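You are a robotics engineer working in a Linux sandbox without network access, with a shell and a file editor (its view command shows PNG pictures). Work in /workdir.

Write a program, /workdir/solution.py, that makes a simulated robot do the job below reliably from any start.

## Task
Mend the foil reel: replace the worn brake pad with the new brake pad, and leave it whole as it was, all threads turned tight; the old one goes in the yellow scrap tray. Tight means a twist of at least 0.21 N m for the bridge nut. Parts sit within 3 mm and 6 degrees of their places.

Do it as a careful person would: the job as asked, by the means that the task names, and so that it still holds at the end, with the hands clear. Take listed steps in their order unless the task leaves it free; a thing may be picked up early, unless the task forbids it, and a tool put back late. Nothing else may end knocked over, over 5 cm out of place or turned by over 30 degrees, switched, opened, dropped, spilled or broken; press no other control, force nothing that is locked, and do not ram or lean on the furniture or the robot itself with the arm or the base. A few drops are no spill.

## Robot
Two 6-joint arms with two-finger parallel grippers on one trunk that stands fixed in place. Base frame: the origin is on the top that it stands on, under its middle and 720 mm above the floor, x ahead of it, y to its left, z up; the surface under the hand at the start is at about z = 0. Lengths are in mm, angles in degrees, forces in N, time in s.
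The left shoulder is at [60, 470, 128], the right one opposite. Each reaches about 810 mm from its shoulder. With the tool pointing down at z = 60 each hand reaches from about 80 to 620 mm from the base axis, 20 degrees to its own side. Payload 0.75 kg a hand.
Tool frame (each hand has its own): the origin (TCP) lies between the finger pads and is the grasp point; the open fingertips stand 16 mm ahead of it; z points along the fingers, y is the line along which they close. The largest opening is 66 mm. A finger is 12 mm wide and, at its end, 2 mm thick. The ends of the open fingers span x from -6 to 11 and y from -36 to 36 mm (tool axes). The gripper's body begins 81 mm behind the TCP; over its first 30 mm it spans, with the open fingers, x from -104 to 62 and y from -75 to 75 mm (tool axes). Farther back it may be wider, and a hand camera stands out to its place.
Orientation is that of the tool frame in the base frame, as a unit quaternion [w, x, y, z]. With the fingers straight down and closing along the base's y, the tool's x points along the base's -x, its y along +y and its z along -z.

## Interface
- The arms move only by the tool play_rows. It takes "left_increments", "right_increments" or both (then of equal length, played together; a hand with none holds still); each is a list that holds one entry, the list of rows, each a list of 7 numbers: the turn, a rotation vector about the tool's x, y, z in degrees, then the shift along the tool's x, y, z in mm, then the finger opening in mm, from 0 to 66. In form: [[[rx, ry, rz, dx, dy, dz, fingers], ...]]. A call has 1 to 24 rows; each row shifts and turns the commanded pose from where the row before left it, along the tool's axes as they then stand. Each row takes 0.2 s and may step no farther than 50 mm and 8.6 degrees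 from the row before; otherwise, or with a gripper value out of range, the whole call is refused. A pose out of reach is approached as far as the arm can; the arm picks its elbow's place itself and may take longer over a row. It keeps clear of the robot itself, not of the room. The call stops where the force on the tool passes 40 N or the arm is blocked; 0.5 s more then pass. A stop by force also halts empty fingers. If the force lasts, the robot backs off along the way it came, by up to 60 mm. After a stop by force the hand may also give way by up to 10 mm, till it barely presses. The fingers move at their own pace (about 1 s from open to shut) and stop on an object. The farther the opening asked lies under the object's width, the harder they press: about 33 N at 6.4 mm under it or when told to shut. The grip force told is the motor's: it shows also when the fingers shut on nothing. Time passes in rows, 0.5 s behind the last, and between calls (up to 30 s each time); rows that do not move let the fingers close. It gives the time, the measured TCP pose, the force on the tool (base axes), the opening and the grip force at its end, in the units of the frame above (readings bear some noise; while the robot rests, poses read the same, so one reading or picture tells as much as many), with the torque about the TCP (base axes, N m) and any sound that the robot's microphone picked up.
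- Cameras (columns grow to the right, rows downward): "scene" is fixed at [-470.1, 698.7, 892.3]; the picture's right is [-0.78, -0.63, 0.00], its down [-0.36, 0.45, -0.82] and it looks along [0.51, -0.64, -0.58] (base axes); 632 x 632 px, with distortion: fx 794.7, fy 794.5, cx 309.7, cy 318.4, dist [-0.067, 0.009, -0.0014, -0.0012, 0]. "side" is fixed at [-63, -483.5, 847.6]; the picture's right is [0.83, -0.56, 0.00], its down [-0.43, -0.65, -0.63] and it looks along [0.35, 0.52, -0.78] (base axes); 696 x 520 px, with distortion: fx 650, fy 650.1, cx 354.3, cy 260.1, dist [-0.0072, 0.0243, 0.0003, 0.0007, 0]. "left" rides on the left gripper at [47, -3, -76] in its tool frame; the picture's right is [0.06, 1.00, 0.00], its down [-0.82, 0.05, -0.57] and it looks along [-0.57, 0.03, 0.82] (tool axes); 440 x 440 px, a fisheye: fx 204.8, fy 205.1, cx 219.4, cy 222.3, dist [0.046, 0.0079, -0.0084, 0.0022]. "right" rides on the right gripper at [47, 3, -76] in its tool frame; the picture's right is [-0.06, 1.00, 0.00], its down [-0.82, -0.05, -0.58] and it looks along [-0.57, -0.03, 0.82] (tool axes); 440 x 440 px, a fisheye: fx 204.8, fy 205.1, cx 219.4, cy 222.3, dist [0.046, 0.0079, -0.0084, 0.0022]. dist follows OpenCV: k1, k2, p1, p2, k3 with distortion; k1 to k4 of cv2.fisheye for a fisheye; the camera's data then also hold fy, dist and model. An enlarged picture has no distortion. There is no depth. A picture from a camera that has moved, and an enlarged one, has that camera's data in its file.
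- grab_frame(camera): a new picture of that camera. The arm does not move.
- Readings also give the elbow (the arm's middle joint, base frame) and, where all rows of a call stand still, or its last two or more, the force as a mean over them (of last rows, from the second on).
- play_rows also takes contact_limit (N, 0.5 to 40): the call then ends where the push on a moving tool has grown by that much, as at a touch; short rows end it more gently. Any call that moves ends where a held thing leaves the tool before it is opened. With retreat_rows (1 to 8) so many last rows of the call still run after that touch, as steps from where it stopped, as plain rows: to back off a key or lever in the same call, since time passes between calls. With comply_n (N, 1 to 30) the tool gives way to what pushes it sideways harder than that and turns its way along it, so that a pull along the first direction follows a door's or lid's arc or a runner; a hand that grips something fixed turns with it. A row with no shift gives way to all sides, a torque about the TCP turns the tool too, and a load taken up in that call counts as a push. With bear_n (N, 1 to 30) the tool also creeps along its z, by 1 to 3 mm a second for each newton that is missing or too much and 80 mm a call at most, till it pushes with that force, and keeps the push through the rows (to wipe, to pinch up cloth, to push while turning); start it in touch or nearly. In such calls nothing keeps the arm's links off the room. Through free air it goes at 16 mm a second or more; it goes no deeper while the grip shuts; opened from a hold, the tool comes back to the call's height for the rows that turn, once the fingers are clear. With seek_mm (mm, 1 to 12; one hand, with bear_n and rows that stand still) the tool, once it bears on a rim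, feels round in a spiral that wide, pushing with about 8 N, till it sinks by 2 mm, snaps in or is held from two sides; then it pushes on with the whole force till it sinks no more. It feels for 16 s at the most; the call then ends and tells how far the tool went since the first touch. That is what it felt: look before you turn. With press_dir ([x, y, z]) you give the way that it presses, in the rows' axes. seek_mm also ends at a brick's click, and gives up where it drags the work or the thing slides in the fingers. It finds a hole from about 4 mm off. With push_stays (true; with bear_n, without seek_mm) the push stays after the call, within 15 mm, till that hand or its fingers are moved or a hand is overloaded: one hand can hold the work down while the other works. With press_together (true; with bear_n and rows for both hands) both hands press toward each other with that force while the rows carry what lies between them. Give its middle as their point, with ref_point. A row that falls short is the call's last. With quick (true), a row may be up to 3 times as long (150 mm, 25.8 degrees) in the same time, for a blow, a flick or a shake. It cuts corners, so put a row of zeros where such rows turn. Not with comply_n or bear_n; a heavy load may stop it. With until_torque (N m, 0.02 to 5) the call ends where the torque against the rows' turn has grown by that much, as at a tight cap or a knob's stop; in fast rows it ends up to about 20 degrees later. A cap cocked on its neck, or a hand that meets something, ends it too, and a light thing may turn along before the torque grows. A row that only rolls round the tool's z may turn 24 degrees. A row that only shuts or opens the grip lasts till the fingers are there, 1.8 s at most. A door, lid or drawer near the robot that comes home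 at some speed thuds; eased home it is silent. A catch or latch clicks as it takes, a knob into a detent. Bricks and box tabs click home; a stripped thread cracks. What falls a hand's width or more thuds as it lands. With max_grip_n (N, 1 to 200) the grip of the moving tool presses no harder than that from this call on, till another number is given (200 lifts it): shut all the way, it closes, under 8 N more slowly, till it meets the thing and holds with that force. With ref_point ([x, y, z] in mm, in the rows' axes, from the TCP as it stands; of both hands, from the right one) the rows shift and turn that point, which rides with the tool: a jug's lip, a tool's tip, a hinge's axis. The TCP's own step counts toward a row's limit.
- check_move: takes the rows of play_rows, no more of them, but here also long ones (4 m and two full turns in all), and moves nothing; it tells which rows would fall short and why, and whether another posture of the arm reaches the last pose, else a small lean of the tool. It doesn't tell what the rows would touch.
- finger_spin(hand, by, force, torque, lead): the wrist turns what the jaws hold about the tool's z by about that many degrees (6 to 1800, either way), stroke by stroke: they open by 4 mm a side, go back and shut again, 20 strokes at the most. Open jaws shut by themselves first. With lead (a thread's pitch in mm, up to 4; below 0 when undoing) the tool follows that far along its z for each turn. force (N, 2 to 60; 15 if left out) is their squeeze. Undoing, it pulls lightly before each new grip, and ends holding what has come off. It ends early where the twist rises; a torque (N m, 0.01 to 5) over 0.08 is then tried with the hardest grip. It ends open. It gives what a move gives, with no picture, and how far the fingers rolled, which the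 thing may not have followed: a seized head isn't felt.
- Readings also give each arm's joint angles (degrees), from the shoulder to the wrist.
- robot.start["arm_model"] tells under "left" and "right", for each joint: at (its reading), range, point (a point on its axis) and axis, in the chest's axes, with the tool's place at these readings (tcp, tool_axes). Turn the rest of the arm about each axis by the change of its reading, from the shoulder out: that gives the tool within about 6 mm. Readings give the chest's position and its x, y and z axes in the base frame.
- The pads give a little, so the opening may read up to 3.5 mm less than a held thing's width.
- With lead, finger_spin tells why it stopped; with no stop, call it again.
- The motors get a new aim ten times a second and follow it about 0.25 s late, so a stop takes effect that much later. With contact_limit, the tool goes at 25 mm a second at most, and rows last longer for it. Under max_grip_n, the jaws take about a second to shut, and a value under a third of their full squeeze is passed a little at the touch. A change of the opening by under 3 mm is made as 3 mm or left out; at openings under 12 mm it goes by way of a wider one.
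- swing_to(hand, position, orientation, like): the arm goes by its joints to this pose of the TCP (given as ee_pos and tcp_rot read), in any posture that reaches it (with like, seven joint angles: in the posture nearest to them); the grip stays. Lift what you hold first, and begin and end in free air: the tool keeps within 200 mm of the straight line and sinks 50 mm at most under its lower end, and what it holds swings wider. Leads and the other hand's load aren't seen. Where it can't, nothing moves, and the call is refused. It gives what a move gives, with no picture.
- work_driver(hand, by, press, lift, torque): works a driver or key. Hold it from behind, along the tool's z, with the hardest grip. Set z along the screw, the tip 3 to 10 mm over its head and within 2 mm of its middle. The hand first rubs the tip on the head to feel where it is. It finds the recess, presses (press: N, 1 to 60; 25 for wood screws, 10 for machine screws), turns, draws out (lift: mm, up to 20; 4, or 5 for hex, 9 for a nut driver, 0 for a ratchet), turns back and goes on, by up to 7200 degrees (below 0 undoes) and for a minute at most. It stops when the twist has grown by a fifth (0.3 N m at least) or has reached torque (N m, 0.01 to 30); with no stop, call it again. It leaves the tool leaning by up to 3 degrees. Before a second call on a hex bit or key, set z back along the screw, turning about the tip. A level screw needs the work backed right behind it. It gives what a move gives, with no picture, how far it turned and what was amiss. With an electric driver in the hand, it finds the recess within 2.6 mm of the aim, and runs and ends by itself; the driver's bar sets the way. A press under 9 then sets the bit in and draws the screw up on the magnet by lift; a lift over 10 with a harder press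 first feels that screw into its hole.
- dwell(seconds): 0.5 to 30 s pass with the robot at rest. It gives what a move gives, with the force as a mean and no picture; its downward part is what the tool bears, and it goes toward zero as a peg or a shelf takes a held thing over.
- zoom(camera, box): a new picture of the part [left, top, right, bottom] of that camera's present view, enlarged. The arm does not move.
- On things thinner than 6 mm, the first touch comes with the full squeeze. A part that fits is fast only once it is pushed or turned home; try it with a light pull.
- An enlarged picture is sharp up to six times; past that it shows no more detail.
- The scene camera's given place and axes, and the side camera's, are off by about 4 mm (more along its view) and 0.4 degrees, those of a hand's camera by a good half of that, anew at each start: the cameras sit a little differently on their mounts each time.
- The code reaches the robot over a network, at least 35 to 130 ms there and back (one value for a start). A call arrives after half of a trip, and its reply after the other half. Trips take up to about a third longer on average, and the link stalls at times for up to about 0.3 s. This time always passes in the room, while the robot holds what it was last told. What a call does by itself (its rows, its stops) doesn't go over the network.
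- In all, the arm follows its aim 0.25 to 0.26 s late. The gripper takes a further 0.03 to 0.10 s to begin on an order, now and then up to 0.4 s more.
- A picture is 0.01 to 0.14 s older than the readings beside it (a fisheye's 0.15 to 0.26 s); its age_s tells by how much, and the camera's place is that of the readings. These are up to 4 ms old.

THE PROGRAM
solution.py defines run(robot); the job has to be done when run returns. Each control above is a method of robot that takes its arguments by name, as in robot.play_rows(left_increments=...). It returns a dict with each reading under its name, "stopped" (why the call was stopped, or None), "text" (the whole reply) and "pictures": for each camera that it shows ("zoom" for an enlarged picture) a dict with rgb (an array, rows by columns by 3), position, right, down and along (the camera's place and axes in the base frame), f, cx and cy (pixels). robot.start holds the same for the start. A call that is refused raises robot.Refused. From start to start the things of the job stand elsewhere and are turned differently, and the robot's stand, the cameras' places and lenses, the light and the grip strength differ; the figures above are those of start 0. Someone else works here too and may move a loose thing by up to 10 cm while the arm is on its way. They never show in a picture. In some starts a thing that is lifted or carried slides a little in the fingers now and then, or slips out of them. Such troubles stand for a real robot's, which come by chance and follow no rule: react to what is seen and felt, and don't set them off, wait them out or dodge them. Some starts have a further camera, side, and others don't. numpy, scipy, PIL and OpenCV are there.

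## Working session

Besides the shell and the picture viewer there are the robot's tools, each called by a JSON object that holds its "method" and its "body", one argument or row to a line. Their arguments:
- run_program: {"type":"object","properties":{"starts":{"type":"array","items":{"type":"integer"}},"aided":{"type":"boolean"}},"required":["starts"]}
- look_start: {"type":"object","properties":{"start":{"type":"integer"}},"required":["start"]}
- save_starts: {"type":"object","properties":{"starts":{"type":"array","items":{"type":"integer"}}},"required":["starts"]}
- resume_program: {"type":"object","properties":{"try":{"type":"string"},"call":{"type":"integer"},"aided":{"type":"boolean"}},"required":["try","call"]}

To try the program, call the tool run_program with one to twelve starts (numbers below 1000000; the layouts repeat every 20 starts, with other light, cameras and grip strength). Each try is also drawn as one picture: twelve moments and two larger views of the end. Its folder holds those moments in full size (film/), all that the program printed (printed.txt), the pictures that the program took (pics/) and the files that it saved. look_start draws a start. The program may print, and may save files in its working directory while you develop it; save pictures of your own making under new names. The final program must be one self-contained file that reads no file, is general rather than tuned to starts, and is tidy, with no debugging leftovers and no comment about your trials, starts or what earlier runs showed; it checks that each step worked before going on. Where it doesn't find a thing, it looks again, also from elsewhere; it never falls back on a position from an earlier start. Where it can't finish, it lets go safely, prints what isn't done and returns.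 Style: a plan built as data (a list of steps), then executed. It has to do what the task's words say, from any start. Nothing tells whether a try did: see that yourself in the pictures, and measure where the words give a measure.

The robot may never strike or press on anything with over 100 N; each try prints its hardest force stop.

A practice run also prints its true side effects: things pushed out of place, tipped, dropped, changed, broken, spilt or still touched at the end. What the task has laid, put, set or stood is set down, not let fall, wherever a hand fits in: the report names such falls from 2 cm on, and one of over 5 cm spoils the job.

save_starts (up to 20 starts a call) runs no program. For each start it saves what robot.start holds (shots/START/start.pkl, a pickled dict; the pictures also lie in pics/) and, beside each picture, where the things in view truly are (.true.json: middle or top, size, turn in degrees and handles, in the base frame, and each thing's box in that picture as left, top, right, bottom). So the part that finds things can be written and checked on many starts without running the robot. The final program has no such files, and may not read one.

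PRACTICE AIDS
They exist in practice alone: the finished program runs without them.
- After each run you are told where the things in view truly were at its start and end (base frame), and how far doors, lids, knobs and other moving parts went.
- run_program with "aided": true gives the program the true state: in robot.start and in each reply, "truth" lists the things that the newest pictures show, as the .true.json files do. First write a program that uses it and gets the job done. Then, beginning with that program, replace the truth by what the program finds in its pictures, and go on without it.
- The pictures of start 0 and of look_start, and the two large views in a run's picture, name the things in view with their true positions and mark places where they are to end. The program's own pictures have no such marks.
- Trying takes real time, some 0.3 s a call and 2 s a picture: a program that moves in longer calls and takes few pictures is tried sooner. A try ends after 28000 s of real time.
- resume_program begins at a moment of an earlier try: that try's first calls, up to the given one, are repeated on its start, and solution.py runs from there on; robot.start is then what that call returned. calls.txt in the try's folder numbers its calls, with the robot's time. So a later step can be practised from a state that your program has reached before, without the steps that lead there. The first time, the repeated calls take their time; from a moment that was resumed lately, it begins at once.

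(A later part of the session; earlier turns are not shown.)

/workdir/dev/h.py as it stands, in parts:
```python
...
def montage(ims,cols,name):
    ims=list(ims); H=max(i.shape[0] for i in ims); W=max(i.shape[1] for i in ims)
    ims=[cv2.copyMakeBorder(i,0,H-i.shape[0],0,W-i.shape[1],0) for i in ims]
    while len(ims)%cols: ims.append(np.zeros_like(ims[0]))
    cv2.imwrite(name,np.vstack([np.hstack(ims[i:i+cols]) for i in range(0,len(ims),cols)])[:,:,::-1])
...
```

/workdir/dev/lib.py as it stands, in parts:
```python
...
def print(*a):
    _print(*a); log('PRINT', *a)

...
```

```bash
cd /workdir; python - <<'E'
import sys,cv2
sys.path.insert(0,'dev'); import h as H
ims=[cv2.resize(cv2.imread(f'runs/045_start321/fits/{n}.jpg')[:,:,::-1],(660,660)) for n in ('0086_learn','0086_tip','0101_learn','0124_learn')]
H.montage(ims,2,'pics/m.png')
E
cat dev/src/b_see.py
```

```text
# ---------------------------------------------------------------- pictures and edge fitting

# What a thing has more of than its surroundings, as weights on red, green and blue.
TONES = {'blue': (-.5, -.5, 1), 'unblue': (.5, .5, -1), 'red': (1, -1, 0), 'warm': (1, 0, -1),
         'green': (-.5, 1, -.5), 'yellow': (.5, .5, -1), 'light': (.33, .34, .33),
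         'dark': (-.33, -.34, -.33), 'any': (0, 0, 0)}


FIXED_CAMERA, PLACED_CAMERA = spread(4, 4, 7, .4, .4, .4), spread(1.5, 1.5, 1.5, .25, .25, .25)


class View:
    """A picture with its lens and place, balanced so that grey things are grey."""

    def __init__(self, picture):
        self.f = np.array([picture['f'], picture.get('fy', picture['f'])])
        self.c = np.array([picture['cx'], picture['cy']])
        self.model, self.dist = picture.get('model'), picture.get('dist')
        axes = np.array([picture['right'], picture['down'], picture['along']]).T
        self.pose = frame(picture['position'], rotvec(axes))
        rgb = picture['rgb'].astype(np.float32)
        px = rgb[::3, ::3].reshape(-1, 3)
        px = px[(px.min(1) > 60) & (px.max(1) < 240)]
        gain = np.ones(3)
        for tolerance in (.35, .15, .08):
            q = px * gain
            grey = q[np.ptp(q, axis=1) < tolerance * q.mean(1)]
            if len(grey) > 50:
                gain = gain / np.median(grey / grey.mean(1, keepdims=True), axis=0)
        self.rgb = (rgb * gain).astype(np.float32)
        self.blinds = self.own_blinds = []  # solids, in the camera's axes, that hide things: all, and the hand's own
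        self.doubt = FIXED_CAMERA  # covariance of the pose, in the camera's axes

    def project(self, X):
        if self.model == 'fisheye':
            r = np.hypot(X[..., 0], X[..., 1]) + 1e-9
            t, k = np.arctan2(r, X[..., 2]), self.dist
            q = np.minimum(t, 1.5) ** 2
            xy = X[..., :2] * (t * (1 + q * (k[0] + q * (k[1] + q * (k[2] + q * k[3])))) / r)[..., None]
        else:
            xy = X[..., :2] / np.maximum(X[..., 2:], 1e-3)
            if self.model == 'radial':
                k1, k2, p1, p2, k3 = self.dist
                x, y = xy[..., 0], xy[..., 1]
                q = np.minimum(x * x + y * y, 1)
                g = 1 + q * (k1 + q * (k2 + q * k3))
                xy = np.stack([x * g + 2 * p1 * x * y + p2 * (q + 2 * x * x),
                               y * g + p1 * (q + 2 * y * y) + 2 * p2 * x * y], -1)
        return xy * self.f + self.c

    def pixels(self, P):
        return self.project(apply(inv(self.pose), P))

    def inside(self, uv, margin=3):
        h, w = self.rgb.shape[:2]
        ok = (uv > margin).all(-1) & (uv < np.array([w, h]) - 1 - margin).all(-1)
        if self.model == 'fisheye':
            ok &= np.linalg.norm(uv - self.c, axis=-1) < 1.17 * self.f[0] - margin
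        return ok

    def doubt_at(self, place):
        """The covariance that the camera's own gives to a thing seen at place, in the thing's axes."""
        A = carry_over(inv(place) @ self.pose)
        return A @ self.doubt @ A.T

    def open_field(self):
        """For each fourth pixel, whether it is in the picture and not behind a blind."""
        h, w = self.rgb.shape[:2]
        field = self.inside(np.stack(np.meshgrid(np.arange(0, w, 4), np.arange(0, h, 4)), -1) + 2).astype(np.uint8)
        if self.blinds:
            slopes = np.tan(np.linspace(-1.25, 1.25, 140))
            rays = 500 * unit(np.stack(np.meshgrid(slopes, slopes, [1.]), -1).reshape(-1, 3))
            for u, v in self.project(rays[hidden(np.zeros(3), rays, self.blinds, -1)]) // 4:
                cv2.circle(field, (int(u), int(v)), 1, 0, -1)
        return field.astype(bool)

    def sample(self, uv):
        u = uv.astype(np.float32)
        return cv2.remap(self.rgb, u[..., 0], u[..., 1], cv2.INTER_LINEAR, borderMode=cv2.BORDER_REPLICATE)


class Shape:
    """The edges by which a thing is known, the solids it is made of, and balls that fill its slender parts."""

    def __init__(self):
        self.marks, self.walls, self.solids, self.balls = [], [], [], []

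    def add(self, P, along, inward, tone):
        self.marks.append(np.hstack([P] + [np.broadcast_to(v, P.shape) for v in (along, inward, TONES[tone])]))
        return self

    def rim(self, r, z, tone, hole=False, at=(0, 0)):
        P = ring(*at, r, z, int(10 + 2 * r))
        out = unit(P - [*at, z])
        return self.add(P, np.cross([0, 0, 1], out), out if hole else -out, tone)

    def line(self, a, b, inward, tone, step=3):
        a, b = np.array(a, float), np.array(b, float)
        n = max(2, int(np.linalg.norm(b - a) / step))
        return self.add(a + np.outer((np.arange(n) + .5) / n, b - a), unit(b - a), np.array(inward, float), tone)

    def rectangle(self, x0, x1, y, z, tone, step=3, corner=2):
        C = np.array([(x0, -y, z), (x1, -y, z), (x1, y, z), (x0, y, z)], float)
        for a, b in zip(C, np.roll(C, -1, 0)):
            t = unit(b - a)
            self.line(a + corner * t, b - corner * t, np.cross([0, 0, 1], t), tone, step)
        return self

    def drum(self, r, z0, z1, tone=None, at=(0, 0)):
        self.solids.append(cylinder(*at, r, z0, z1))
        self.balls.append(as_balls(ring(*at, r, z1, int(5 + r / 2))))
        self.balls += [[*at, z, r] for z in np.arange(z1 - r, z0, -max(r, 6))[:-1]]
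        if tone:
            self.walls.append((np.array(at), r, z0, z1, tone))
        return self

    def block(self, x, y, z0, z1):
        self.solids.append(box((-x, -y, z0), (x, y, z1)))
        self.balls.append(as_balls(np.vstack(Shape().rectangle(-x, x, y, z1, 'any', 10, -4).marks)[:, :3]))
        return self

    def join(self, other, T):
        self.solids += moved(other.solids, T)
        return self

    def size(self):
        return sum(map(len, self.marks))

    def edges(self, eye):
        """All edge points, with the outlines that the round walls show toward eye."""
        outline = Shape()
        for at, r, z0, z1, tone in self.walls:
            d = eye[:2] - at
            if np.linalg.norm(d) > 1.2 * r:
                for side in (-1, 1):
                    a = np.arctan2(d[1], d[0]) + side * np.arccos(r / np.linalg.norm(d))
                    n = np.array([np.cos(a), np.sin(a), 0])
                    outline.line(r * n + [*at, z0], r * n + [*at, z1], -n, tone)
        return np.vstack(self.marks + outline.marks)


class Silhouette(Shape):
    """A round part as it shows however it lies: the ends of its bore, and its outline toward the eye."""

    def __init__(self, bore, *drums):
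        super().__init__()
        for drum in drums:
            self.drum(*drum)
        self.rim(bore, drums[0][1], 'any', True).rim(bore, drums[-1][2], 'any', True)

    def size(self):
        return sum(10 + 2 * r for _, r, *_ in self.walls)

    def edges(self, eye):
        outline = Shape()
        for _, r, z0, z1, tone in self.walls:
            for z, way in ((z0, -1), (z1, 1)):
                P = ring(0, 0, r, z, int(10 + 2 * r))
                P = P[(np.sum((eye - P)[:, :2] * P[:, :2], 1) > 0) != (way * (eye[2] - z) > 0)]
                out = unit(P * [1, 1, 0])
                along = np.cross([0, 0, 1], out)
                across = unit(np.cross(along, eye - P))
                outline.add(P, along, -across * np.sign(np.sum(across * (out + [0, 0, way]), 1))[:, None], tone)
        return np.vstack([super().edges(eye), *outline.marks])


def find_edges(view, shape, T, reach):
    """For each visible edge point of shape (at T in the camera's axes), the likeliest steps across it."""
    eye = inv(T)[:3, 3]
    E = shape.edges(eye)
    X = apply(T, E[:, :3])
    uv = view.project(X)
    ok = view.inside(uv) & (X[:, 2] > 5)
    ok[ok] = ~hidden(eye, E[ok, :3], shape.solids)
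    ok[ok] = ~hidden(np.zeros(3), X[ok], view.blinds, -1)
    E, X, uv = E[ok], X[ok], uv[ok]
    if len(E) < 6:
        return None
    along = view.project(X + .1 * E[:, 3:6] @ T[:3, :3].T) - uv
    weight, along = np.clip(15 * np.linalg.norm(along, axis=1), .3, 1), unit(along)
    normal = np.c_[-along[:, 1], along[:, 0]]
    inward = view.project(X + .1 * E[:, 6:9] @ T[:3, :3].T) - uv
    normal *= np.sign(np.sum(normal * inward, 1) + 1e-9)[:, None]
    k = np.arange(-reach - 1.5, reach + 1.6, .5)
    at = uv[:, None] + k[None, :, None] * normal[:, None]
    profile = sum(view.sample(at + j * along[:, None]) for j in (-1, 0, 1)) / 3
    change, level = profile[:, 4:] - profile[:, :-4], (profile[:, 4:] + profile[:, :-4]).mean(2) / 2 + 25
    step = np.einsum('nkc,nc->nk', change, E[:, 9:])
    free = ~E[:, 9:].any(1)
    step[free] = np.linalg.norm(change[free], axis=2) * .58
    step *= view.inside(at[:, 2:-2], 1)
    a, b, c = step[:, :-2], step[:, 1:-1], step[:, 2:]
    contrast = np.maximum(b, 0) / level[:, 1:-1]
    strength = ((b > a) & (b >= c)) * contrast ** 2 / (contrast ** 2 + .12 ** 2)
    offset = k[3:-3] + .25 * (a - c) / np.minimum(a - 2 * b + c, -1e-6)
    best = np.argsort(-strength, axis=1)[:, :5]
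    strength = np.take_along_axis(strength, best, 1)
    return E[:, :3], uv, normal, weight, strength, np.take_along_axis(offset, best, 1) * (strength > 0)


WIDE, NEAR, FINE = ((30, 16), (16, 7), (7, 2.5), (3, .9)), ((12, 5), (5, 2), (3, .9)), ((5, 2), (3, .9))


class Fit:
    """The pose that lays a shape's edges best on a picture, from a guess and its covariance. support is the share of
    the edges that show. likeness also asks that they show on every side, and that the blue plate is not within them."""

    def __init__(self, view, shape, guess, doubt, passes=NEAR):
        start = T = inv(view.pose) @ guess
        prior = np.linalg.inv(doubt)
        self.pose, self.knowledge, self.support, self.likeness, self.count = guess, np.zeros((6, 6)), 0., 0., 0
        for reach, width in passes:
            found = find_edges(view, shape, T, reach)
            if found is None:
                return
            P, uv0, normal, weight, strength, offset = found
            for sigma in np.geomspace(width, max(.6, width / 3), 6):
                X = apply(T, P)
                uv = view.project(X)
                G = np.stack([np.sum((view.project(X + .01 * a) - uv) * normal, 1) * 100 for a in T[:3, :3].T], 1)
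                J = np.c_[G, np.radians(np.cross(P, G))]
                miss = offset - np.sum((uv - uv0) * normal, 1)[:, None]
                match = strength * np.exp(-.5 * (miss / sigma) ** 2)
                match /= match.sum(1, keepdims=True) + .15
                w = weight / (3 * sigma ** 2)
                H = (J.T * (match.sum(1) * w)) @ J
                pull = J.T @ ((match * miss).sum(1) * w) - prior @ untwist(inv(start) @ T)
                T = T @ twist(np.linalg.solve(H + prior, pull))
        self.pose, self.knowledge, self.count = view.pose @ T, H, len(P)
        self.support = np.average(match.sum(1), weights=weight)
        sides = np.maximum(0, normal @ ring(0, 0, 1, 0, 12)[:, :2].T) ** 4 * weight[:, None]
        weakest = ((match.sum(1) @ sides + .2) / (sides.sum(0) + .3)).min()
        within = view.sample(uv[None] + 2.5 * normal)[0]
        self.likeness = (self.support + weakest) / 2 * np.mean(within @ TONES['blue'] < .15 * within.mean(1) + 3)
        self.points, self.matches = P, match.sum(1)  #D


def outline_score(view, thing, places):
    """For each place (x, y, z, yaw), how plainly a thing's outline shows there, and how much of it is in view."""
    field, to_camera = view.open_field(), inv(view.pose)
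    score, share = np.zeros(len(places)), np.zeros(len(places))
    alike = [np.flatnonzero(places[:, 3] == yaw) for yaw in np.unique(places[:, 3])]
    for chosen in [batch for group in alike for batch in np.array_split(group, 1 + len(group) // 5000)]:
        lie = frame(turn=(0, 0, places[chosen[0], 3])) @ thing.lie
        eye = apply(inv(lie), view.pose[:3, 3] - places[chosen, :3].mean(0))
        E = thing.outline.edges(eye)
        E = E[~hidden(eye, E[:, :3], thing.outline.solids)] if isinstance(thing.outline, Silhouette) else E
        E = E[np.linspace(0, len(E) - 1, 44).astype(int)]
        P = np.vstack([E[:, :3] + way * thing.step * E[:, 6:9] for way in (.8, -.8)])
        X = (places[chosen, :3] @ to_camera[:3, :3].T)[:, None] + apply(to_camera @ lie, P)
        uv = view.project(X.astype(np.float32))
        cell = np.clip(uv // 4, 0, np.array(field.shape[::-1]) - 1).astype(int)
        seen = np.logical_and(*np.split(field[cell[..., 1], cell[..., 0]] & (X[..., 2] > 5), 2, 1))
        inner, outer = np.split(view.sample(uv), 2, 1)
        change = np.where(E[:, 9:].any(1), np.einsum('nkc,kc->nk', inner - outer, E[:, 9:]),
                          .58 * np.linalg.norm(inner - outer, axis=2))
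        contrast = change / ((inner + outer).mean(2) / 2 + 25)
        score[chosen] = (seen * contrast / np.hypot(contrast, .2)).mean(1)
        share[chosen] = seen.mean(1)
    return score, share


def search(views, thing, spots, tries=6):
    """How well the likeliest pose of a thing at one of spots fits, and that pose."""
    if len(spots) == 0:
        return 0., None
    places = np.vstack([np.c_[spots, np.full(len(spots), yaw)] for yaw in thing.yaws])
    score, share = np.sum([outline_score(view, thing, places) for view in views], 0)
    score, found = score / (share + .4), []
    turn = np.ptp(thing.yaws) / max(1, len(thing.yaws) - 1) / 2 + .01
    for _ in range(tries):
        x, y, z, yaw = places[score.argmax()]
        near = np.hypot(*(places[:, :2] - (x, y)).T) < 2.5 * thing.step
        score[near & (np.abs(places[:, 3] - yaw) <= 4 * turn)] = -1
        doubt = spread(thing.step, thing.step, .3, .1, .1, turn)
        found.append(fit_lying(views, thing, frame((x, y, z), (0, 0, yaw)), doubt))
    return max(found, key=first)


def fit_lying(views, thing, place, doubt):
    """Fit a thing that lies near a place on the floor; gives how well it fits in its best views, and its pose."""
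    guess, A = place @ thing.lie, carry_over(inv(thing.lie))
    fits = [Fit(view, thing.shape, guess, A @ doubt @ A.T + view.doubt_at(guess), WIDE) for view in views]
    merit = np.array([fit.likeness if thing.loose else fit.support for fit in fits])
    merit *= [min(1, fit.count / thing.shape.size() / .5) for fit in fits]
    offsets = np.array([untwist(inv(place) @ fit.pose @ inv(thing.lie)) for fit in fits])
    middle = offsets[merit.argmax()]
    merit[np.linalg.norm(offsets[:, :2] - middle[:2], axis=1) > 15] = 0
    place = place @ twist(np.average(offsets, 0, merit ** 6 + 1e-12) * [1, 1, 0, 0, 0, 1])
    return np.sort(merit)[-thing.witnesses:].mean(), place @ thing.lie
```

View /workdir/pics/m.png

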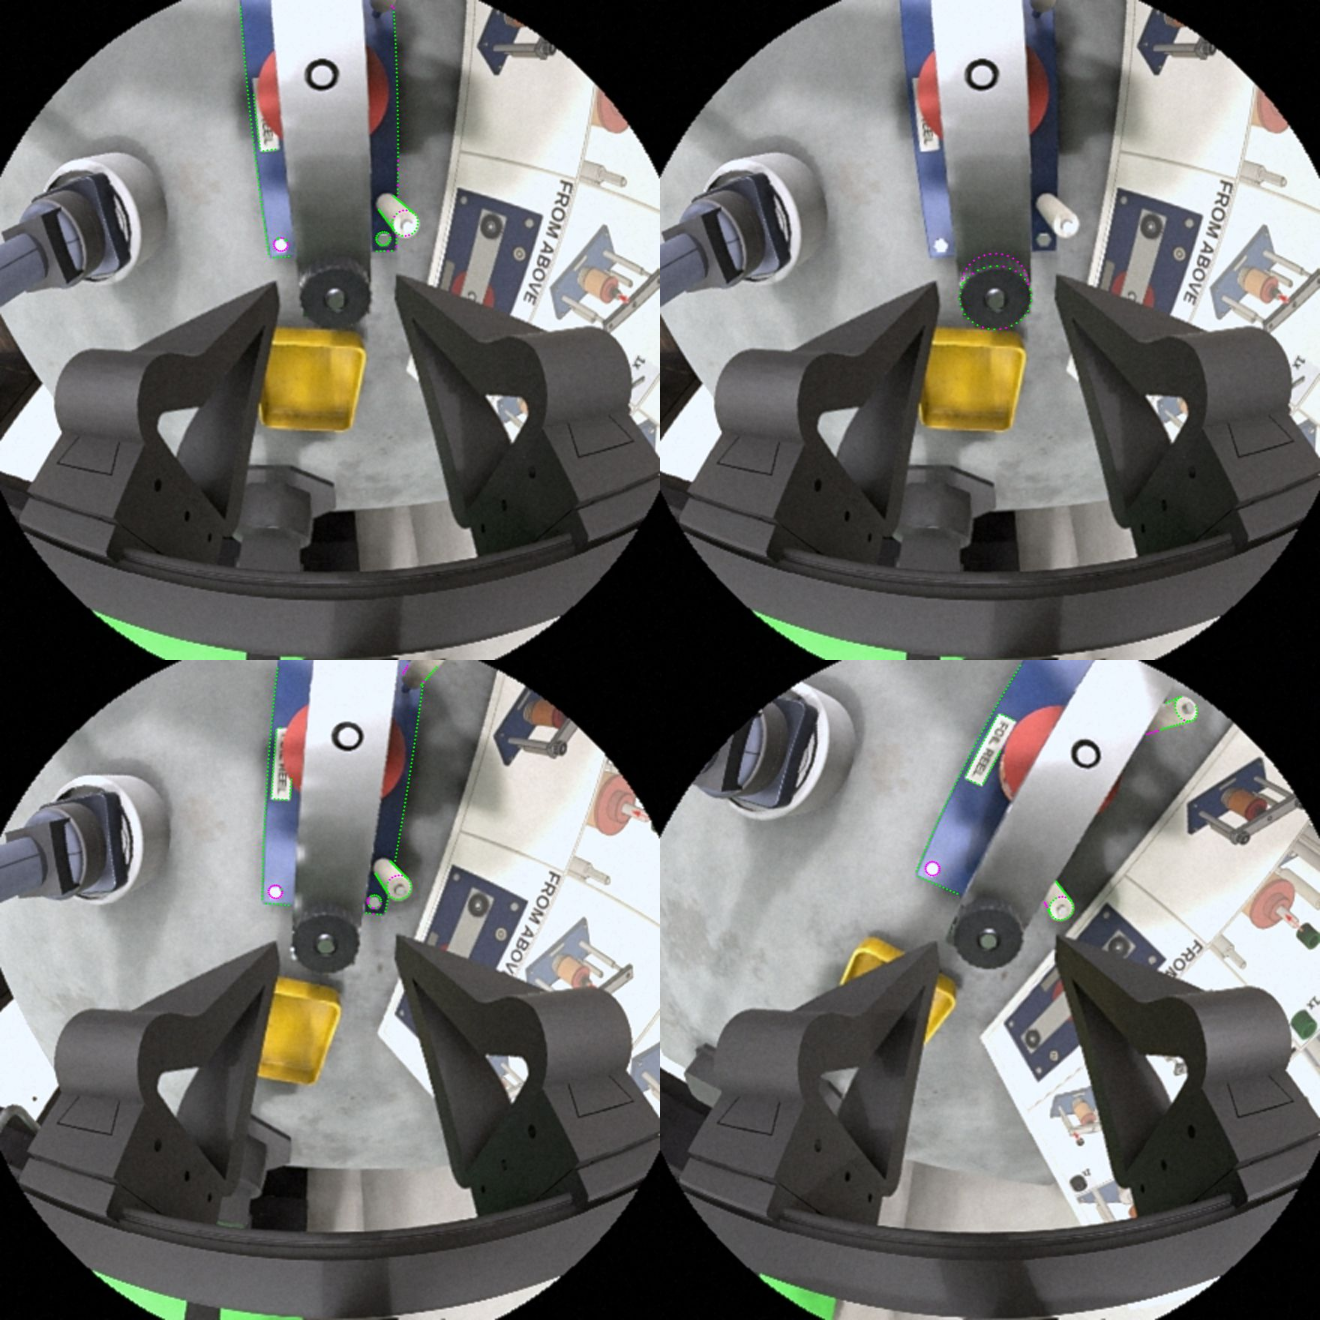

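```bash
cd /workdir; for d in runs/04[0-5]_start*; do [ -f $d/log.txt ] || continue; awk -v d=$d '/ sweep /{w=$8; sub(/\[/,"",w); s=$0; n=0; getl=1} / learn /{if(getl){l=$4" "$5" "$6" "$7; getl=0}} / clamp (left|right) nut/{if(n==0&&w>72){print d, $3,$4, "waist",w, "clamp",$5, "learn",l}; n++}' $d/log.txt; done | head -70; grep -n "right nut" runs/045_start326/log.txt | head -30 | cut -c1-220
```

```text
runs/041_start201 right nut waist 75.6 clamp 26.20 learn [-0.3 1.2 -0.4 0.2
runs/041_start201 right nut waist 75.6 clamp 26.80 learn [-0.0 0.4 0.1 0.2
runs/041_start202 left nut waist 75.5 clamp 26.40 learn [-0.1 -1.5 2.6 -0.3
runs/041_start202 right nut waist 75.6 clamp 26.40 learn [1.7 0.5 0.2 0.0
runs/041_start202 left nut waist 75.3 clamp 26.40 learn [0.4 -0.7 0.5 -0.1
runs/041_start202 right nut waist 75.4 clamp 26.80 learn [-0.3 -0.4 -0.3 -0.1
runs/041_start207 right nut waist 73.9 clamp 26.90 learn [-0.9 1.4 -1.6 0.2
runs/041_start207 right nut waist 74.0 clamp 26.90 learn [-0.3 1.1 0.4 0.3
runs/041_start208 left nut waist 74.3 clamp 27.00 learn [0.7 -0.5 0.1 -0.0
runs/041_start208 left nut waist 74.4 clamp 26.20 learn [0.1 -0.6 0.0 -0.1
runs/041_start210 left nut waist 73.9 clamp 26.20 learn [-0.5 -0.1 -0.1 0.0
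runs/041_start210 left nut waist 73.8 clamp 26.90 learn [-0.4 0.1 -0.2 0.0
runs/041_start215 left nut waist 75.1 clamp 27.10 learn [-0.6 0.2 0.7 0.0
runs/041_start215 right nut waist 74.8 clamp 26.40 learn [1.7 0.7 -0.1 0.0
runs/041_start215 left nut waist 75.7 clamp 26.40 learn [-0.1 -0.1 -0.3 -0.0
runs/041_start215 right nut waist 74.8 clamp 26.70 learn [-0.3 -0.3 -0.4 -0.1
runs/041_start219 left nut waist 74.1 clamp 26.60 learn [0.1 -1.1 1.1 -0.3
runs/041_start219 right nut waist 74.8 clamp 26.60 learn [-1.6 -0.6 -0.0 -0.1
runs/041_start219 left nut waist 75.6 clamp 26.60 learn [0.1 -0.3 0.2 0.0
runs/041_start219 right nut waist 75.4 clamp 27.00 learn [-0.1 -0.2 -0.3 -0.0
runs/044_start301 right nut waist 74.7 clamp 27.00 learn [0.3 -0.2 -0.6 -0.1
runs/044_start308 left nut waist 74.5 clamp 27.00 learn [-0.0 0.5 -0.1 0.2
runs/044_start308 left nut waist 74.3 clamp 26.30 learn [0.4 0.6 -0.4 0.2
runs/044_start313 right nut waist 74.1 clamp 26.90 learn [0.2 0.0 0.1 -0.2
runs/044_start314 right nut waist 72.5 clamp 26.30 learn [0.0 -0.5 -0.2 -0.2
runs/044_start316 left nut waist 72.5 clamp 26.90 learn [0.6 0.1 -0.0 0.1
runs/044_start316 left nut waist 72.5 clamp 26.90 learn [-0.0 -0.3 -0.3 0.0
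runs/044_start317 left nut waist 75.4 clamp 26.40 learn [-0.4 0.7 -0.5 0.1
runs/045_start321 right nut waist 75.4 clamp 29.70 learn [0.3 -7.1 -1.1 -0.9
runs/045_start321 right nut waist 75.4 clamp 31.50 learn [0.8 -5.0 -0.4 -0.6
runs/045_start321 right nut waist 75.3 clamp 34.80 learn [0.9 -1.6 -0.3 -0.2
runs/045_start321 right nut waist 75.2 clamp 26.90 learn [1.1 -0.6 0.4 -0.0
runs/045_start327 right nut waist 73.8 clamp 26.90 learn [-0.6 0.4 -1.6 0.2
runs/045_start330 left nut waist 73.8 clamp 26.50 learn [0.0 0.5 -0.6 0.2
runs/045_start333 right nut waist 74.1 clamp 26.90 learn [0.5 -0.8 -0.5 -0.3
runs/045_start334 left nut waist 73.3 clamp 26.90 learn [0.7 0.4 0.2 0.2
runs/045_start334 right nut waist 72.7 clamp 26.60 learn [0.4 0.5 0.0 -0.0
runs/045_start336 left nut waist 72.5 clamp 27.00 learn [0.1 0.3 -0.0 0.1
runs/045_start336 right nut waist 73.4 clamp 26.30 learn [0.6 0.5 -0.1 -0.1
1:#0 scenario 326 ('slips', ('left nut', 'off', 2), ('right nut', 'off', 0), ('foil roll', 'off', 2), ('new pad', 'on', 0.5), ('bridge bar', 'on', 0.9))
120:#171 ===== 2 ('take_off', 'right nut') t 597.10 605.20 cpu 467.38
121:#171 sweep right nut right 330 0.00 [64.8 13.2 83.6 2.6 84.8 165.3] [64.8 13.2 83.6 2.6 84.8 -164.6]
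123:#175 tip right nut [0.2 0.1 0.4 1.1 0.5 -0.0] T[([127.0, 372.0, 14.0], -72.0, 90), ([230.0, -80.0, 129.0], -90.0, 0)] sup 0.75 n 36
124:#183 clamp right nut 26.30 32.60
126:#189 clamp right nut 26.30 33.10
128:#194 clamp right nut 26.30 32.80
130:#199 clamp right nut 26.30 32.30
132:#203 clamp right nut 26.30 32.10
134:#207 clamp right nut 26.30 32.40
136:#211 clamp right nut 26.30 32.80
139:#215 load right nut [0.1 -0.4 0.7 0.2 1.8 -0.0] [229.2 -83.9 153.4 2.4 0.2 -130.4] T[([127.0, 372.0, 14.0], -72.0, 90), ([229.0, -79.0, 160.0], 61.0, 1)] sup 0.69 n 61
140:#215 put right nut table right 3.16 0 [280.0 -200.0 0.0 0.0 0.0 0.0] -0.00 [50.4 4.4 112.1 1.0 64.3 51.4]
142:#219 PRINT TEST slip ('right nut', 'off') 0 [229.0 -84.0 153.0] T[([127.0, 372.0, 14.0], -72.0, 90), ([230.0, -80.0, 136.0], 59.0, 0)]
143:#219 PRINT take_off right nut: test slip
145:#228 tip right nut [0.1 0.6 0.8 0.1 -1.9 0.0] T[([127.0, 372.0, 14.0], -72.0, 90), ([230.0, -80.0, 136.0], 59.0, 0)] sup 0.71 n 70
146:#228 sweep right nut right 330 0.00 [64.7 13.2 83.6 2.8 84.8 165.2] [64.7 13.2 83.6 2.7 84.7 -164.8]
148:#231 tip right nut [0.2 0.4 0.7 0.2 0.2 -0.0] T[([127.0, 372.0, 14.0], -72.0, 90), ([230.0, -80.0, 136.0], 59.0, 0)] sup 0.64 n 72
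149:#238 clamp right nut 26.60 32.40
150:#239 PRINT take_off right nut: the right arm was stopped in row 6 (right hand): the held thing left the tool
151:#241 sweep right nut right 320 0.00 [64.7 13.3 83.4 2.8 84.9 155.2] [64.7 13.3 83.5 2.7 84.9 -164.8]
154:#243 tip right nut [0.3 0.6 0.8 0.6 -0.8 -0.0] T[([127.0, 372.0, 14.0], -72.0, 90), ([230.0, -80.0, 136.0], 59.0, 0)] sup 0.67 n 72
155:#253 clamp right nut 27.00 32.70
158:#257 load right nut [1.0 -0.3 0.4 0.2 1.7 0.0] [230.3 -83.4 150.0 2.3 0.6 -131.2] T[([127.0, 372.0, 14.0], -72.0, 90), ([231.0, -79.0, 156.0], 19.0, 0)] sup 0.71 n 67
159:#257 put right nut table right 3.16 0 [280.0 -200.0 0.0 0.0 0.0 0.0] -0.00 [50.4 4.3 112.1 1.3 64.5 51.3]
161:#260 load right nut [0.5 0.3 -0.8 -0.1 0.3 0.0] [277.6 -198.8 70.2 0.5 0.3 -0.3] T[([127.0, 372.0, 14.0], -72.0, 90), ([278.0, -194.0, 77.0], 149.0, 2)] sup 0.74 n 65
163:#268 sight right nut [-2.2 2.2 1.6 0.0 0.4 0.0] [277.8 -197.8 1.6 0.0 0.4 0.0] T[([127.0, 372.0, 14.0], -72.0, 90), ([279.0, -193.0, 7.0], 150.0, 0)] sup 0.76 n 73
492:#677 PRINT Not done: bring left nut table; bring right nut table; bring spring table; bring new pad reel; bring hub reel; bring foil roll reel; bring flange reel; bring spring reel; bring bridge bar reel; bring left 
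```

```bash
cd /workdir; ls runs/045_start321/film; python - <<'E'
import sys,cv2,glob
sys.path.insert(0,'dev'); import h as H
fs=sorted(glob.glob('runs/045_start321/film/*'))
print(fs)
ims=[cv2.imread(f)[:,:,::-1] for f in fs[9:11]]
ims=[cv2.resize(im[100:450,150:500],None,fx=2,fy=2,interpolation=cv2.INTER_CUBIC) for im in ims]
H.montage(ims,2,'pics/m.png')
E
```

```text
00_0s.png
01_16s.png
02_30s.png
03_60s.png
04_84s.png
05_97s.png
06_117s.png
07_135s.png
08_163s.png
09_197s.png
10_220s.png
11_247s.png
['runs/045_start321/film/00_0s.png', 'runs/045_start321/film/01_16s.png', 'runs/045_start321/film/02_30s.png', 'runs/045_start321/film/03_60s.png', 'runs/045_start321/film/04_84s.png', 'runs/045_start321/film/05_97s.png', 'runs/045_start321/film/06_117s.png', 'runs/045_start321/film/07_135s.png', 'runs/045_start321/film/08_163s.png', 'runs/045_start321/film/09_197s.png', 'runs/045_start321/film/10_220s.png', 'runs/045_start321/film/11_247s.png']
```

View /workdir/pics/m.png

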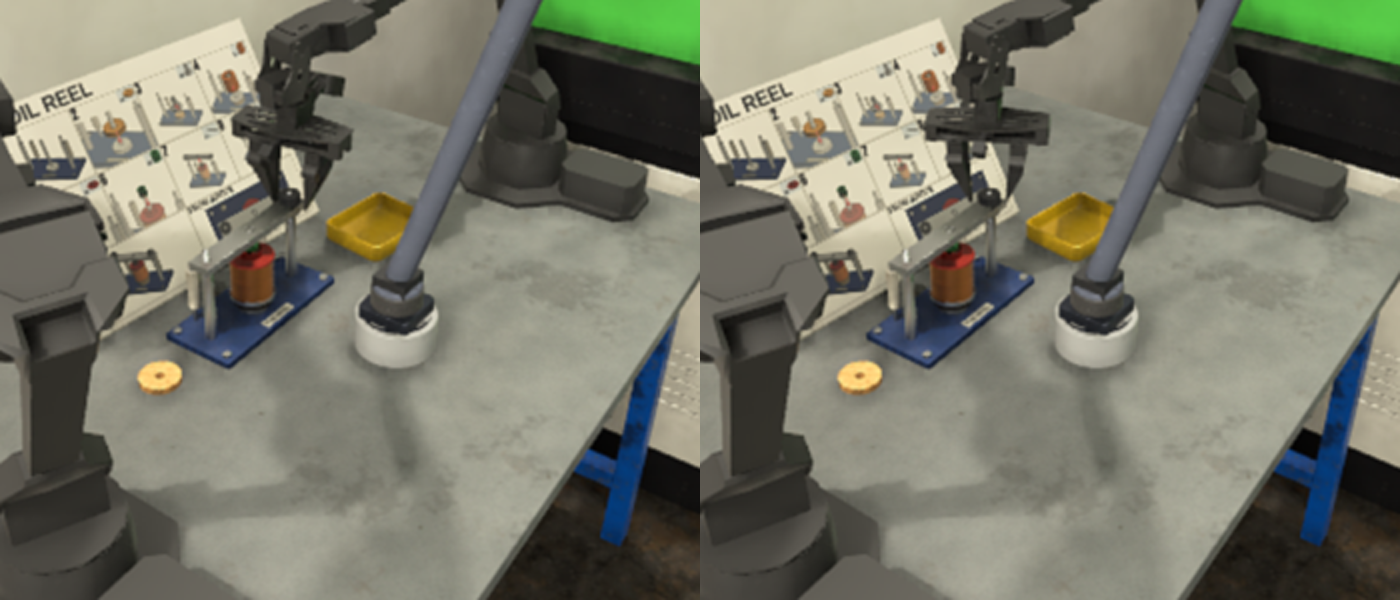

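```bash
cd /workdir; python - <<'E'
import sys,cv2
sys.path.insert(0,'dev'); import h as H
ims=[cv2.resize(cv2.imread(f'runs/045_start321/fits/{n}.jpg')[:,:,::-1],(660,660)) for n in ('0015_learn','0017_learn','0019_learn','0113_learn')]
H.montage(ims,2,'pics/m.png')
E
cat dev/o3.py | head -40; cat dev/tail.py | head -120
```

```text
from o2 import *
import collections
def loadfit(f):
    a,d,png,pose=pickle.load(open(f,'rb'))
    rgb=cv2.imdecode(png,1)
    v=View(dict(rgb=rgb,f=1,cx=0,cy=0,right=[1,0,0],down=[0,1,0],along=[0,0,1],position=[0,0,0]))
    d=dict(d); d.pop('rgb'); v.__dict__.update(d); return a,v,pose
SIL={'nut':(Silhouette(4.4,(13.5,0,13,'dark')),13,(0,90),3),'spring':(Silhouette(5.5,(9.4,0,15,'green')),15,(0,90),3),
 'foil roll':(Silhouette(12.55,(27,0,50,'warm')),50,(0,90),5),'hub':(Silhouette(5.6,(29,0,5,'any'),(12,5,52,'any')),53,(0,110,180),5),
 'flange':(Silhouette(5.6,(29,0,4,'red'),(14,4,14,'any')),14,(0,180),5)}
if __name__=='__main__':
  parts=all_parts(); rng=np.random.default_rng(0); res=collections.defaultdict(list)
  files=sorted(glob.glob('/workdir/runs/041_*/fits/*_sight.pkl'))
  for f in files[int(sys.argv[1])::int(sys.argv[2])]:
    a,v,pose=loadfit(f); name=a[1]; key='nut' if 'nut' in name else name
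    if key not in SIL: continue
    hgt=v.pose[2,3]-pose[2,3]
    if hgt<130: continue
    sil,h,tilts,step=SIL[key]
    def sp(c): xy=np.stack(np.meshgrid(np.arange(-24,25,step),np.arange(-24,25,step)),-1).reshape(-1,2)+c; return np.c_[xy,0*xy[:,0]]
    forms=[parts[name]]+[form(sil,h,t,step) for t in tilts]
    if key=='hub': forms[2].yaws=np.arange(0,360.,15)
    q=[search([v],F,sp(pose[:2,3]))[0] for F in forms]
    off=pose[:2,3]+rot((0,0,rng.uniform(0,360)))[:2,0]*(50+2*parts[name].radius)
    e=[search([v],F,sp(off))[0] for F in forms]
    res[key].append(q+e)
  for k,r in res.items():
    print(k); r=np.array(r); print(r)


# ================= development tail
import sys, os, pickle
sys.path.insert(0, '/workdir/dev')
import h as H
DEV = dict(tap=None, n=0, t0=time.process_time(), f=None)
NAMES = {'reel': 'bridge bar', 'scrap tray': 'yellow', 'left nut': 'nut', 'right nut': 'nut', 'new pad': 'new brake', 'worn pad': 'worn'}

def fmt(a):
    if isinstance(a, (float, np.floating)): return f'{a:.2f}'
    if isinstance(a, np.ndarray): return '[' + ' '.join(f'{x:.1f}' for x in a.ravel()) + ']'
    return str(a)

def log(*a):
    tap = DEV['tap']
    line = (f'#{tap.n} ' if tap else '') + ' '.join(map(fmt, a))
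    if DEV['f']: DEV['f'].write(line + '\n'); DEV['f'].flush()
    elif DEV.get('echo'): sys.stdout.write(line + '\n')

def truly(thing):
    tap = DEV['tap']
    if not tap or not tap.truth: return ''
    key = NAMES.get(thing.name, thing.name)
    return 'T' + str([(t.get('centre'), t.get('yaw'), t.get('tilt')) for t in tap.truth if key in t['name']])

def note(view, fit, *a):
    DEV['n'] += 1
    tap = DEV['tap']; name = f'{tap.n if tap else 0:04d}_{a[0]}'
    log(*a, f'sup {fit.support:.2f} n {fit.count}')
    if tap:
        os.makedirs('fits', exist_ok=True)
        cv2.imwrite(f'fits/{name}.jpg', H.draw(view, [fit], 2)[:, :, ::-1], [1, 80])
        pickle.dump((a, dict(view.__dict__, rgb=None), cv2.imencode('.png', tap.pic['rgb'])[1], fit.pose), open(f'fits/{name}.pkl', 'wb'))

def trace(arm, attempt, miss, size):
    if DEV['tap']:
        with open('settle.txt', 'a') as f: f.write(' '.join(f'{x:.3f}' for x in [DEV['tap'].n, arm.sign, attempt, arm.load is not None, size, *miss, *arm.aim, *arm.q, *arm.trail]) + '\n')

def keep(thing, views):
    pass

_print = print
def print(*a):
    _print(*a); log('PRINT', *a)

def run(robot):
    robot = DEV['tap'] = H.Tap(robot); DEV['f'] = open('log.txt', 'w')
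    first, job = 0, None
    if RESUME:
        first, job = H.load(robot, RESUME)
    exec(PATCH)
    job = job or Job(robot)
    PLAN = scenario()
    for i, step in list(enumerate(PLAN))[first:STOP]:
        log('=====', i, step, 't', job.arms[0].reply['time_s'], job.arms[1].reply['time_s'], 'cpu', time.process_time() - DEV['t0'])
        DEV['back'] = step[2:] == ('reel',)
        ok = carry_out(job, step, 5 if DEV['kind'] else 8)
        if not ok and DEV['kind']:
            print('TEST FAILED', step); job.give_up(); continue
        if not ok:
            print('Not done:', '; '.join(' '.join(step) for step in PLAN[i:]))
            job.give_up()
            return
        H.save(robot, f'{i + 1:02d}', (i + 1, job))
    print('The reel is mended.' if STOP is None else 'stopped as asked', 'cpu', round(time.process_time() - DEV['t0']))

FAULTS = {}
_lift_off = Job.lift_off
def lift_off(self, arm, part, hold):
    if FAULTS.get(part.name) and (part.where == 'reel' or FAULTS[part.name][0] < 0):
        h = abs(FAULTS[part.name].pop(0))
        arm.load, part.where, part.hold, part.dropped = part, 'hand', hold, False
        arm.move(raised(arm.pose, h), step=8, free=False)
        arm.set_grip(part.width + 3); arm.set_grip(max(part.width - 9, 12.5)); arm.look()
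        print('TEST drop', part.name, h, truly(part))
        raise Trouble('test drop')
    _lift_off(self, arm, part, hold)
Job.lift_off = lift_off

def bar_test(job, *leans):
    global BAR_PULL, DRAW
    b = job.bench; bar = b.parts['bridge bar']
    for l in leans:
        p, y, c, o, BAR_PULL = map(float, l.split())
        Bar.leans_at = lambda s, T: [Lean(p, y, r, o) for r in {c, -c}]
        log('-----', l); b.failed.clear(); last = l is leans[-1]
        DRAW = (4, 8, 12, 16, 20, 38) if last else (4, 8, 12, 16, 20)
        Job.lift_off = _lift_off if last else part_lift
        try:
            job.take(bar, 'table')
        except Trouble as e:
            print(l, e); job.recover()
        if bar.where != 'reel':
            print('bar is', bar.where); return
def part_lift(self, arm, part, hold):
    arm.load, part.where, part.hold, part.dropped = part, 'hand', hold, False
    start, trail = arm.pose, arm.trail
    self.draw_off(arm, part)
    arm.trail = trail; arm.move(start, step=3, free=False); self.let_go(arm, part, 'reel', part.pose)
Job.bar_test = bar_test

_play = Arm.play
def play(self, rows, aim, free, **o):
    r = _play(self, rows, aim, free, **o)
    if DEV['tap']:
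        J = self.chain.forward(self.q)[1]
        tau = np.degrees(J[:3].T @ self.reply[self.side + '_force']) / 1000 + J[3:].T @ self.reply[self.side + '_ft_torque']
        with open('give.txt', 'a') as f: f.write(' '.join(f'{x:.3f}' for x in [DEV['tap'].n, self.sign, self.load is not None, *(self.aim - self.q), *tau, *self.trail, *self.q]) + '\n')
    return r
Arm.play = play


# ---- practice scenarios, by start number
ALL = ('topple', 'spring', 'flange', 'foil roll', 'hub')
L, R, B, S, F, O, U, W, N = 'left nut', 'right nut', 'bridge bar', 'spring', 'flange', 'foil roll', 'hub', 'worn pad', 'new pad'
SCEN = {
 320: ('slips', (L, 'off', 1), (B, 'off', 2), (S, 'on', 0), (R, 'on', .5)),
 321: ('slips', (R, 'off', 2), (S, 'off', 1), (F, 'off', 2), (B, 'on', .5), (L, 'on', 0)),
 323: ('slips', (B, 'off', 0), (S, 'off', 2), (W, 'off', 2), (L, 'on', 1.), (R, 'on', 0)),
```

View /workdir/pics/m.png

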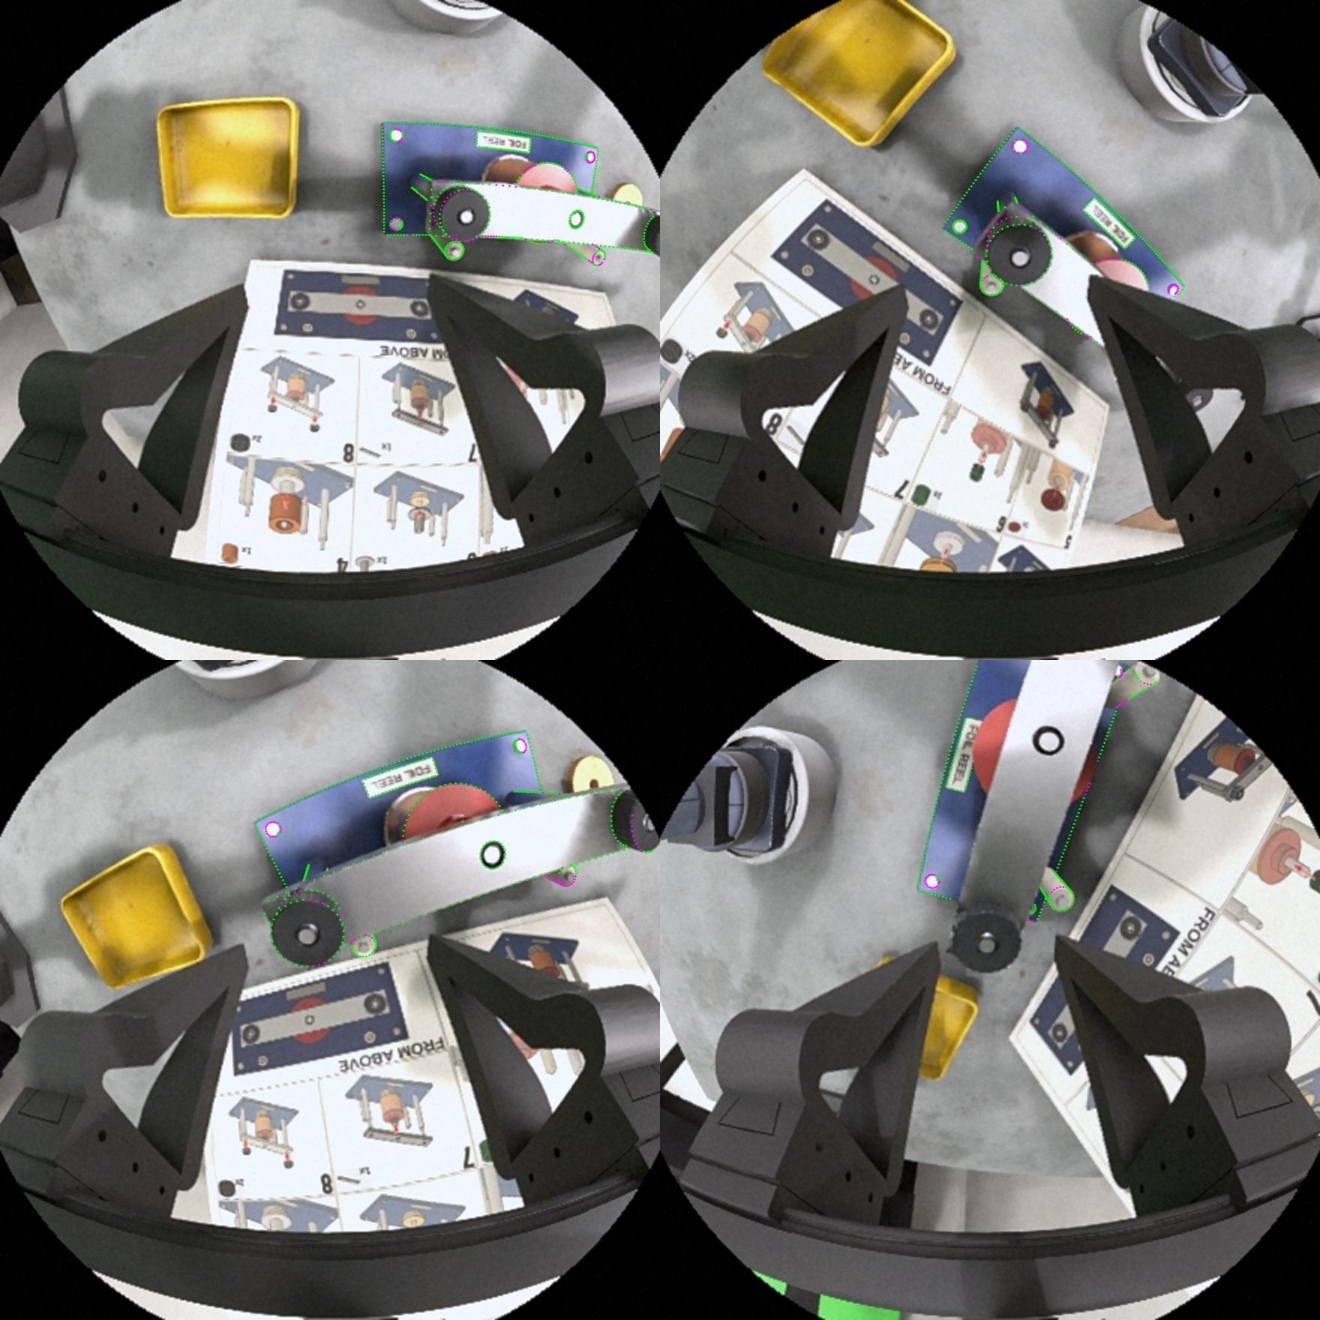

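```bash
cd /workdir/dev; cat o2.py | head -30; cat h.py | head -90
```

```text
from o1 import *
import glob,pickle
def lying(sil,h,tilt):
    T=frame(turn=(0,tilt,0))@frame((0,0,-h/2))
    low=min(apply(T,[[s*r,0,z]])[0,2] for _,r,z0,z1,_ in sil.walls for z in (z0,z1) for s in (-1,1))
    return raised(T,-low)
def form(sil,h,tilt,step=3):
    t=Thing('f',sil,sil,step,(0,) if tilt%180==0 else range(0,180,15)); t.lie=lying(sil,h,tilt); return t
if __name__=='__main__':
  sil=Silhouette(4.4,(13.5,0,13,'dark')); F=[form(sil,13,0),form(sil,13,90)]
  reel=frame((230,50,0)); ims=[]
  for n in '591_left 594_left 596_left 598_left 600_left 606_left 608_left 610_left 622_left 628_left 632_left 634_left'.split():
    v=View(pic('042_start231',n)); v.blinds=v.own_blinds=moved(finger_solids(42),inv(MOUNTS['left']))
    v.doubt=spread(8,8,8,3,3,3)
    f=max((Fit(v,stand_shape(),shifted(reel,(x,y,0)),v.doubt_at(reel),WIDE) for x in (0,-15,15) for y in (0,-15,15)),key=lambda f:f.support)
    v.pose=reel@inv(f.pose)@v.pose; v.doubt=PLACED_CAMERA
    xy=np.stack(np.meshgrid(np.arange(215,275,3),np.arange(230,290,3)),-1).reshape(-1,2); sp=np.c_[xy,0*xy[:,0]]
    t=time.time(); q,p=search([v],F[0],sp); q2,p2=search([v],F[1],sp)
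    print(n,f'{f.support:.2f}',f.count,f'up {q:.2f}',untwist(p)[:3],f'side {q2:.2f}',apply(p2,[0,0,6.5]),p2[:3,2],time.time()-t)
    g=Fit(v,sil,p2,spread(1,1,1,.1,.1,.1),FINE)
    im=H.draw(v,[g],6); u=(v.pixels(apply(p2,[[0,0,6.5]]))[0]*6).astype(int); ims.append(im[max(0,u[1]-180):u[1]+180,max(0,u[0]-180):u[0]+180])
  H.montage(ims,4,'/workdir/pics/m.png')
# development harness: call counting, logging, checkpoints
import sys,pickle,os,time,json
import numpy as np,cv2
np.set_printoptions(precision=2,suppress=True,linewidth=200)
class Tap:
    def __init__(s,robot,n=0): s._r=robot; s.n=n; s.start=robot.start; s.Refused=robot.Refused; s.pic=None; s.truth=robot.start.get('truth'); s.f=open('tap.txt','w')
    def __getattr__(s,k):
        if k.startswith('_'): raise AttributeError(k)
        def call(**a):
            try: r=getattr(s._r,k)(**a)
            except s._r.Refused as e:
                s.n+=1; s.f.write(f'== {s.n} {k} REFUSED {e}\n'); raise
            s.n+=1
            s.f.write(f'== {s.n} {k} { {x:(y if not x.endswith("increments") else len(y[0])) for x,y in a.items()} } stopped={r["stopped"]}\n{r["text"]}\n'); s.f.flush()
            if r.get('truth'): s.truth=r['truth']
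            if r.get('pictures'): s.pic=list(r['pictures'].values())[0]
            return r
        return call
class P(pickle.Pickler):
    def persistent_id(s,o): return 'robot' if isinstance(o,Tap) else None
def save(tap,name,obj):
    with open(f'ck_{name}.pkl','wb') as f: P(f).dump((tap.n,obj))
    open('checkpoints.txt','a').write(f'{name} call {tap.n}\n')
def load(tap,path):
    class U(pickle.Unpickler):
        def persistent_load(s,i): return tap
    n,obj=U(open(path,'rb')).load()
    if tap is not None: tap.n=n
    return obj
def draw(view,fits,k=2,raw=None):
    from lib import apply
    im=cv2.resize(np.clip(view.rgb,0,255).astype(np.uint8),None,fx=k,fy=k,interpolation=cv2.INTER_CUBIC)
    for f in fits:
        if f is None or not f.count: continue
        uv=view.project(apply(f.seen,f.points)) if hasattr(f,'seen') else view.pixels(apply(f.pose,f.points))
        for u,p in zip(uv,f.matches):
            cv2.circle(im,tuple(int(x) for x in ((u+.5)*k-.5)*8),6,(0,255,0) if p>.5 else (255,0,255),-1,cv2.LINE_AA,3)
    return im
def montage(ims,cols,name):
    ims=list(ims); H=max(i.shape[0] for i in ims); W=max(i.shape[1] for i in ims)
    ims=[cv2.copyMakeBorder(i,0,H-i.shape[0],0,W-i.shape[1],0) for i in ims]
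    while len(ims)%cols: ims.append(np.zeros_like(ims[0]))
    cv2.imwrite(name,np.vstack([np.hstack(ims[i:i+cols]) for i in range(0,len(ims),cols)])[:,:,::-1])
def brief(r,h):
    return f"t={r['time_s']} stop={r['stopped']} F={r[h+'_force']} T={r[h+'_ft_torque']} open={r[h+'_opening']} gf={r[h+'_gripper_force']} q={r[h+'_joint angles']} "+' | '.join(l for l in r['text'].split('\n') if not l.startswith(('left_','right_','time_s','chest')) and 'joints allow' not in l)
```

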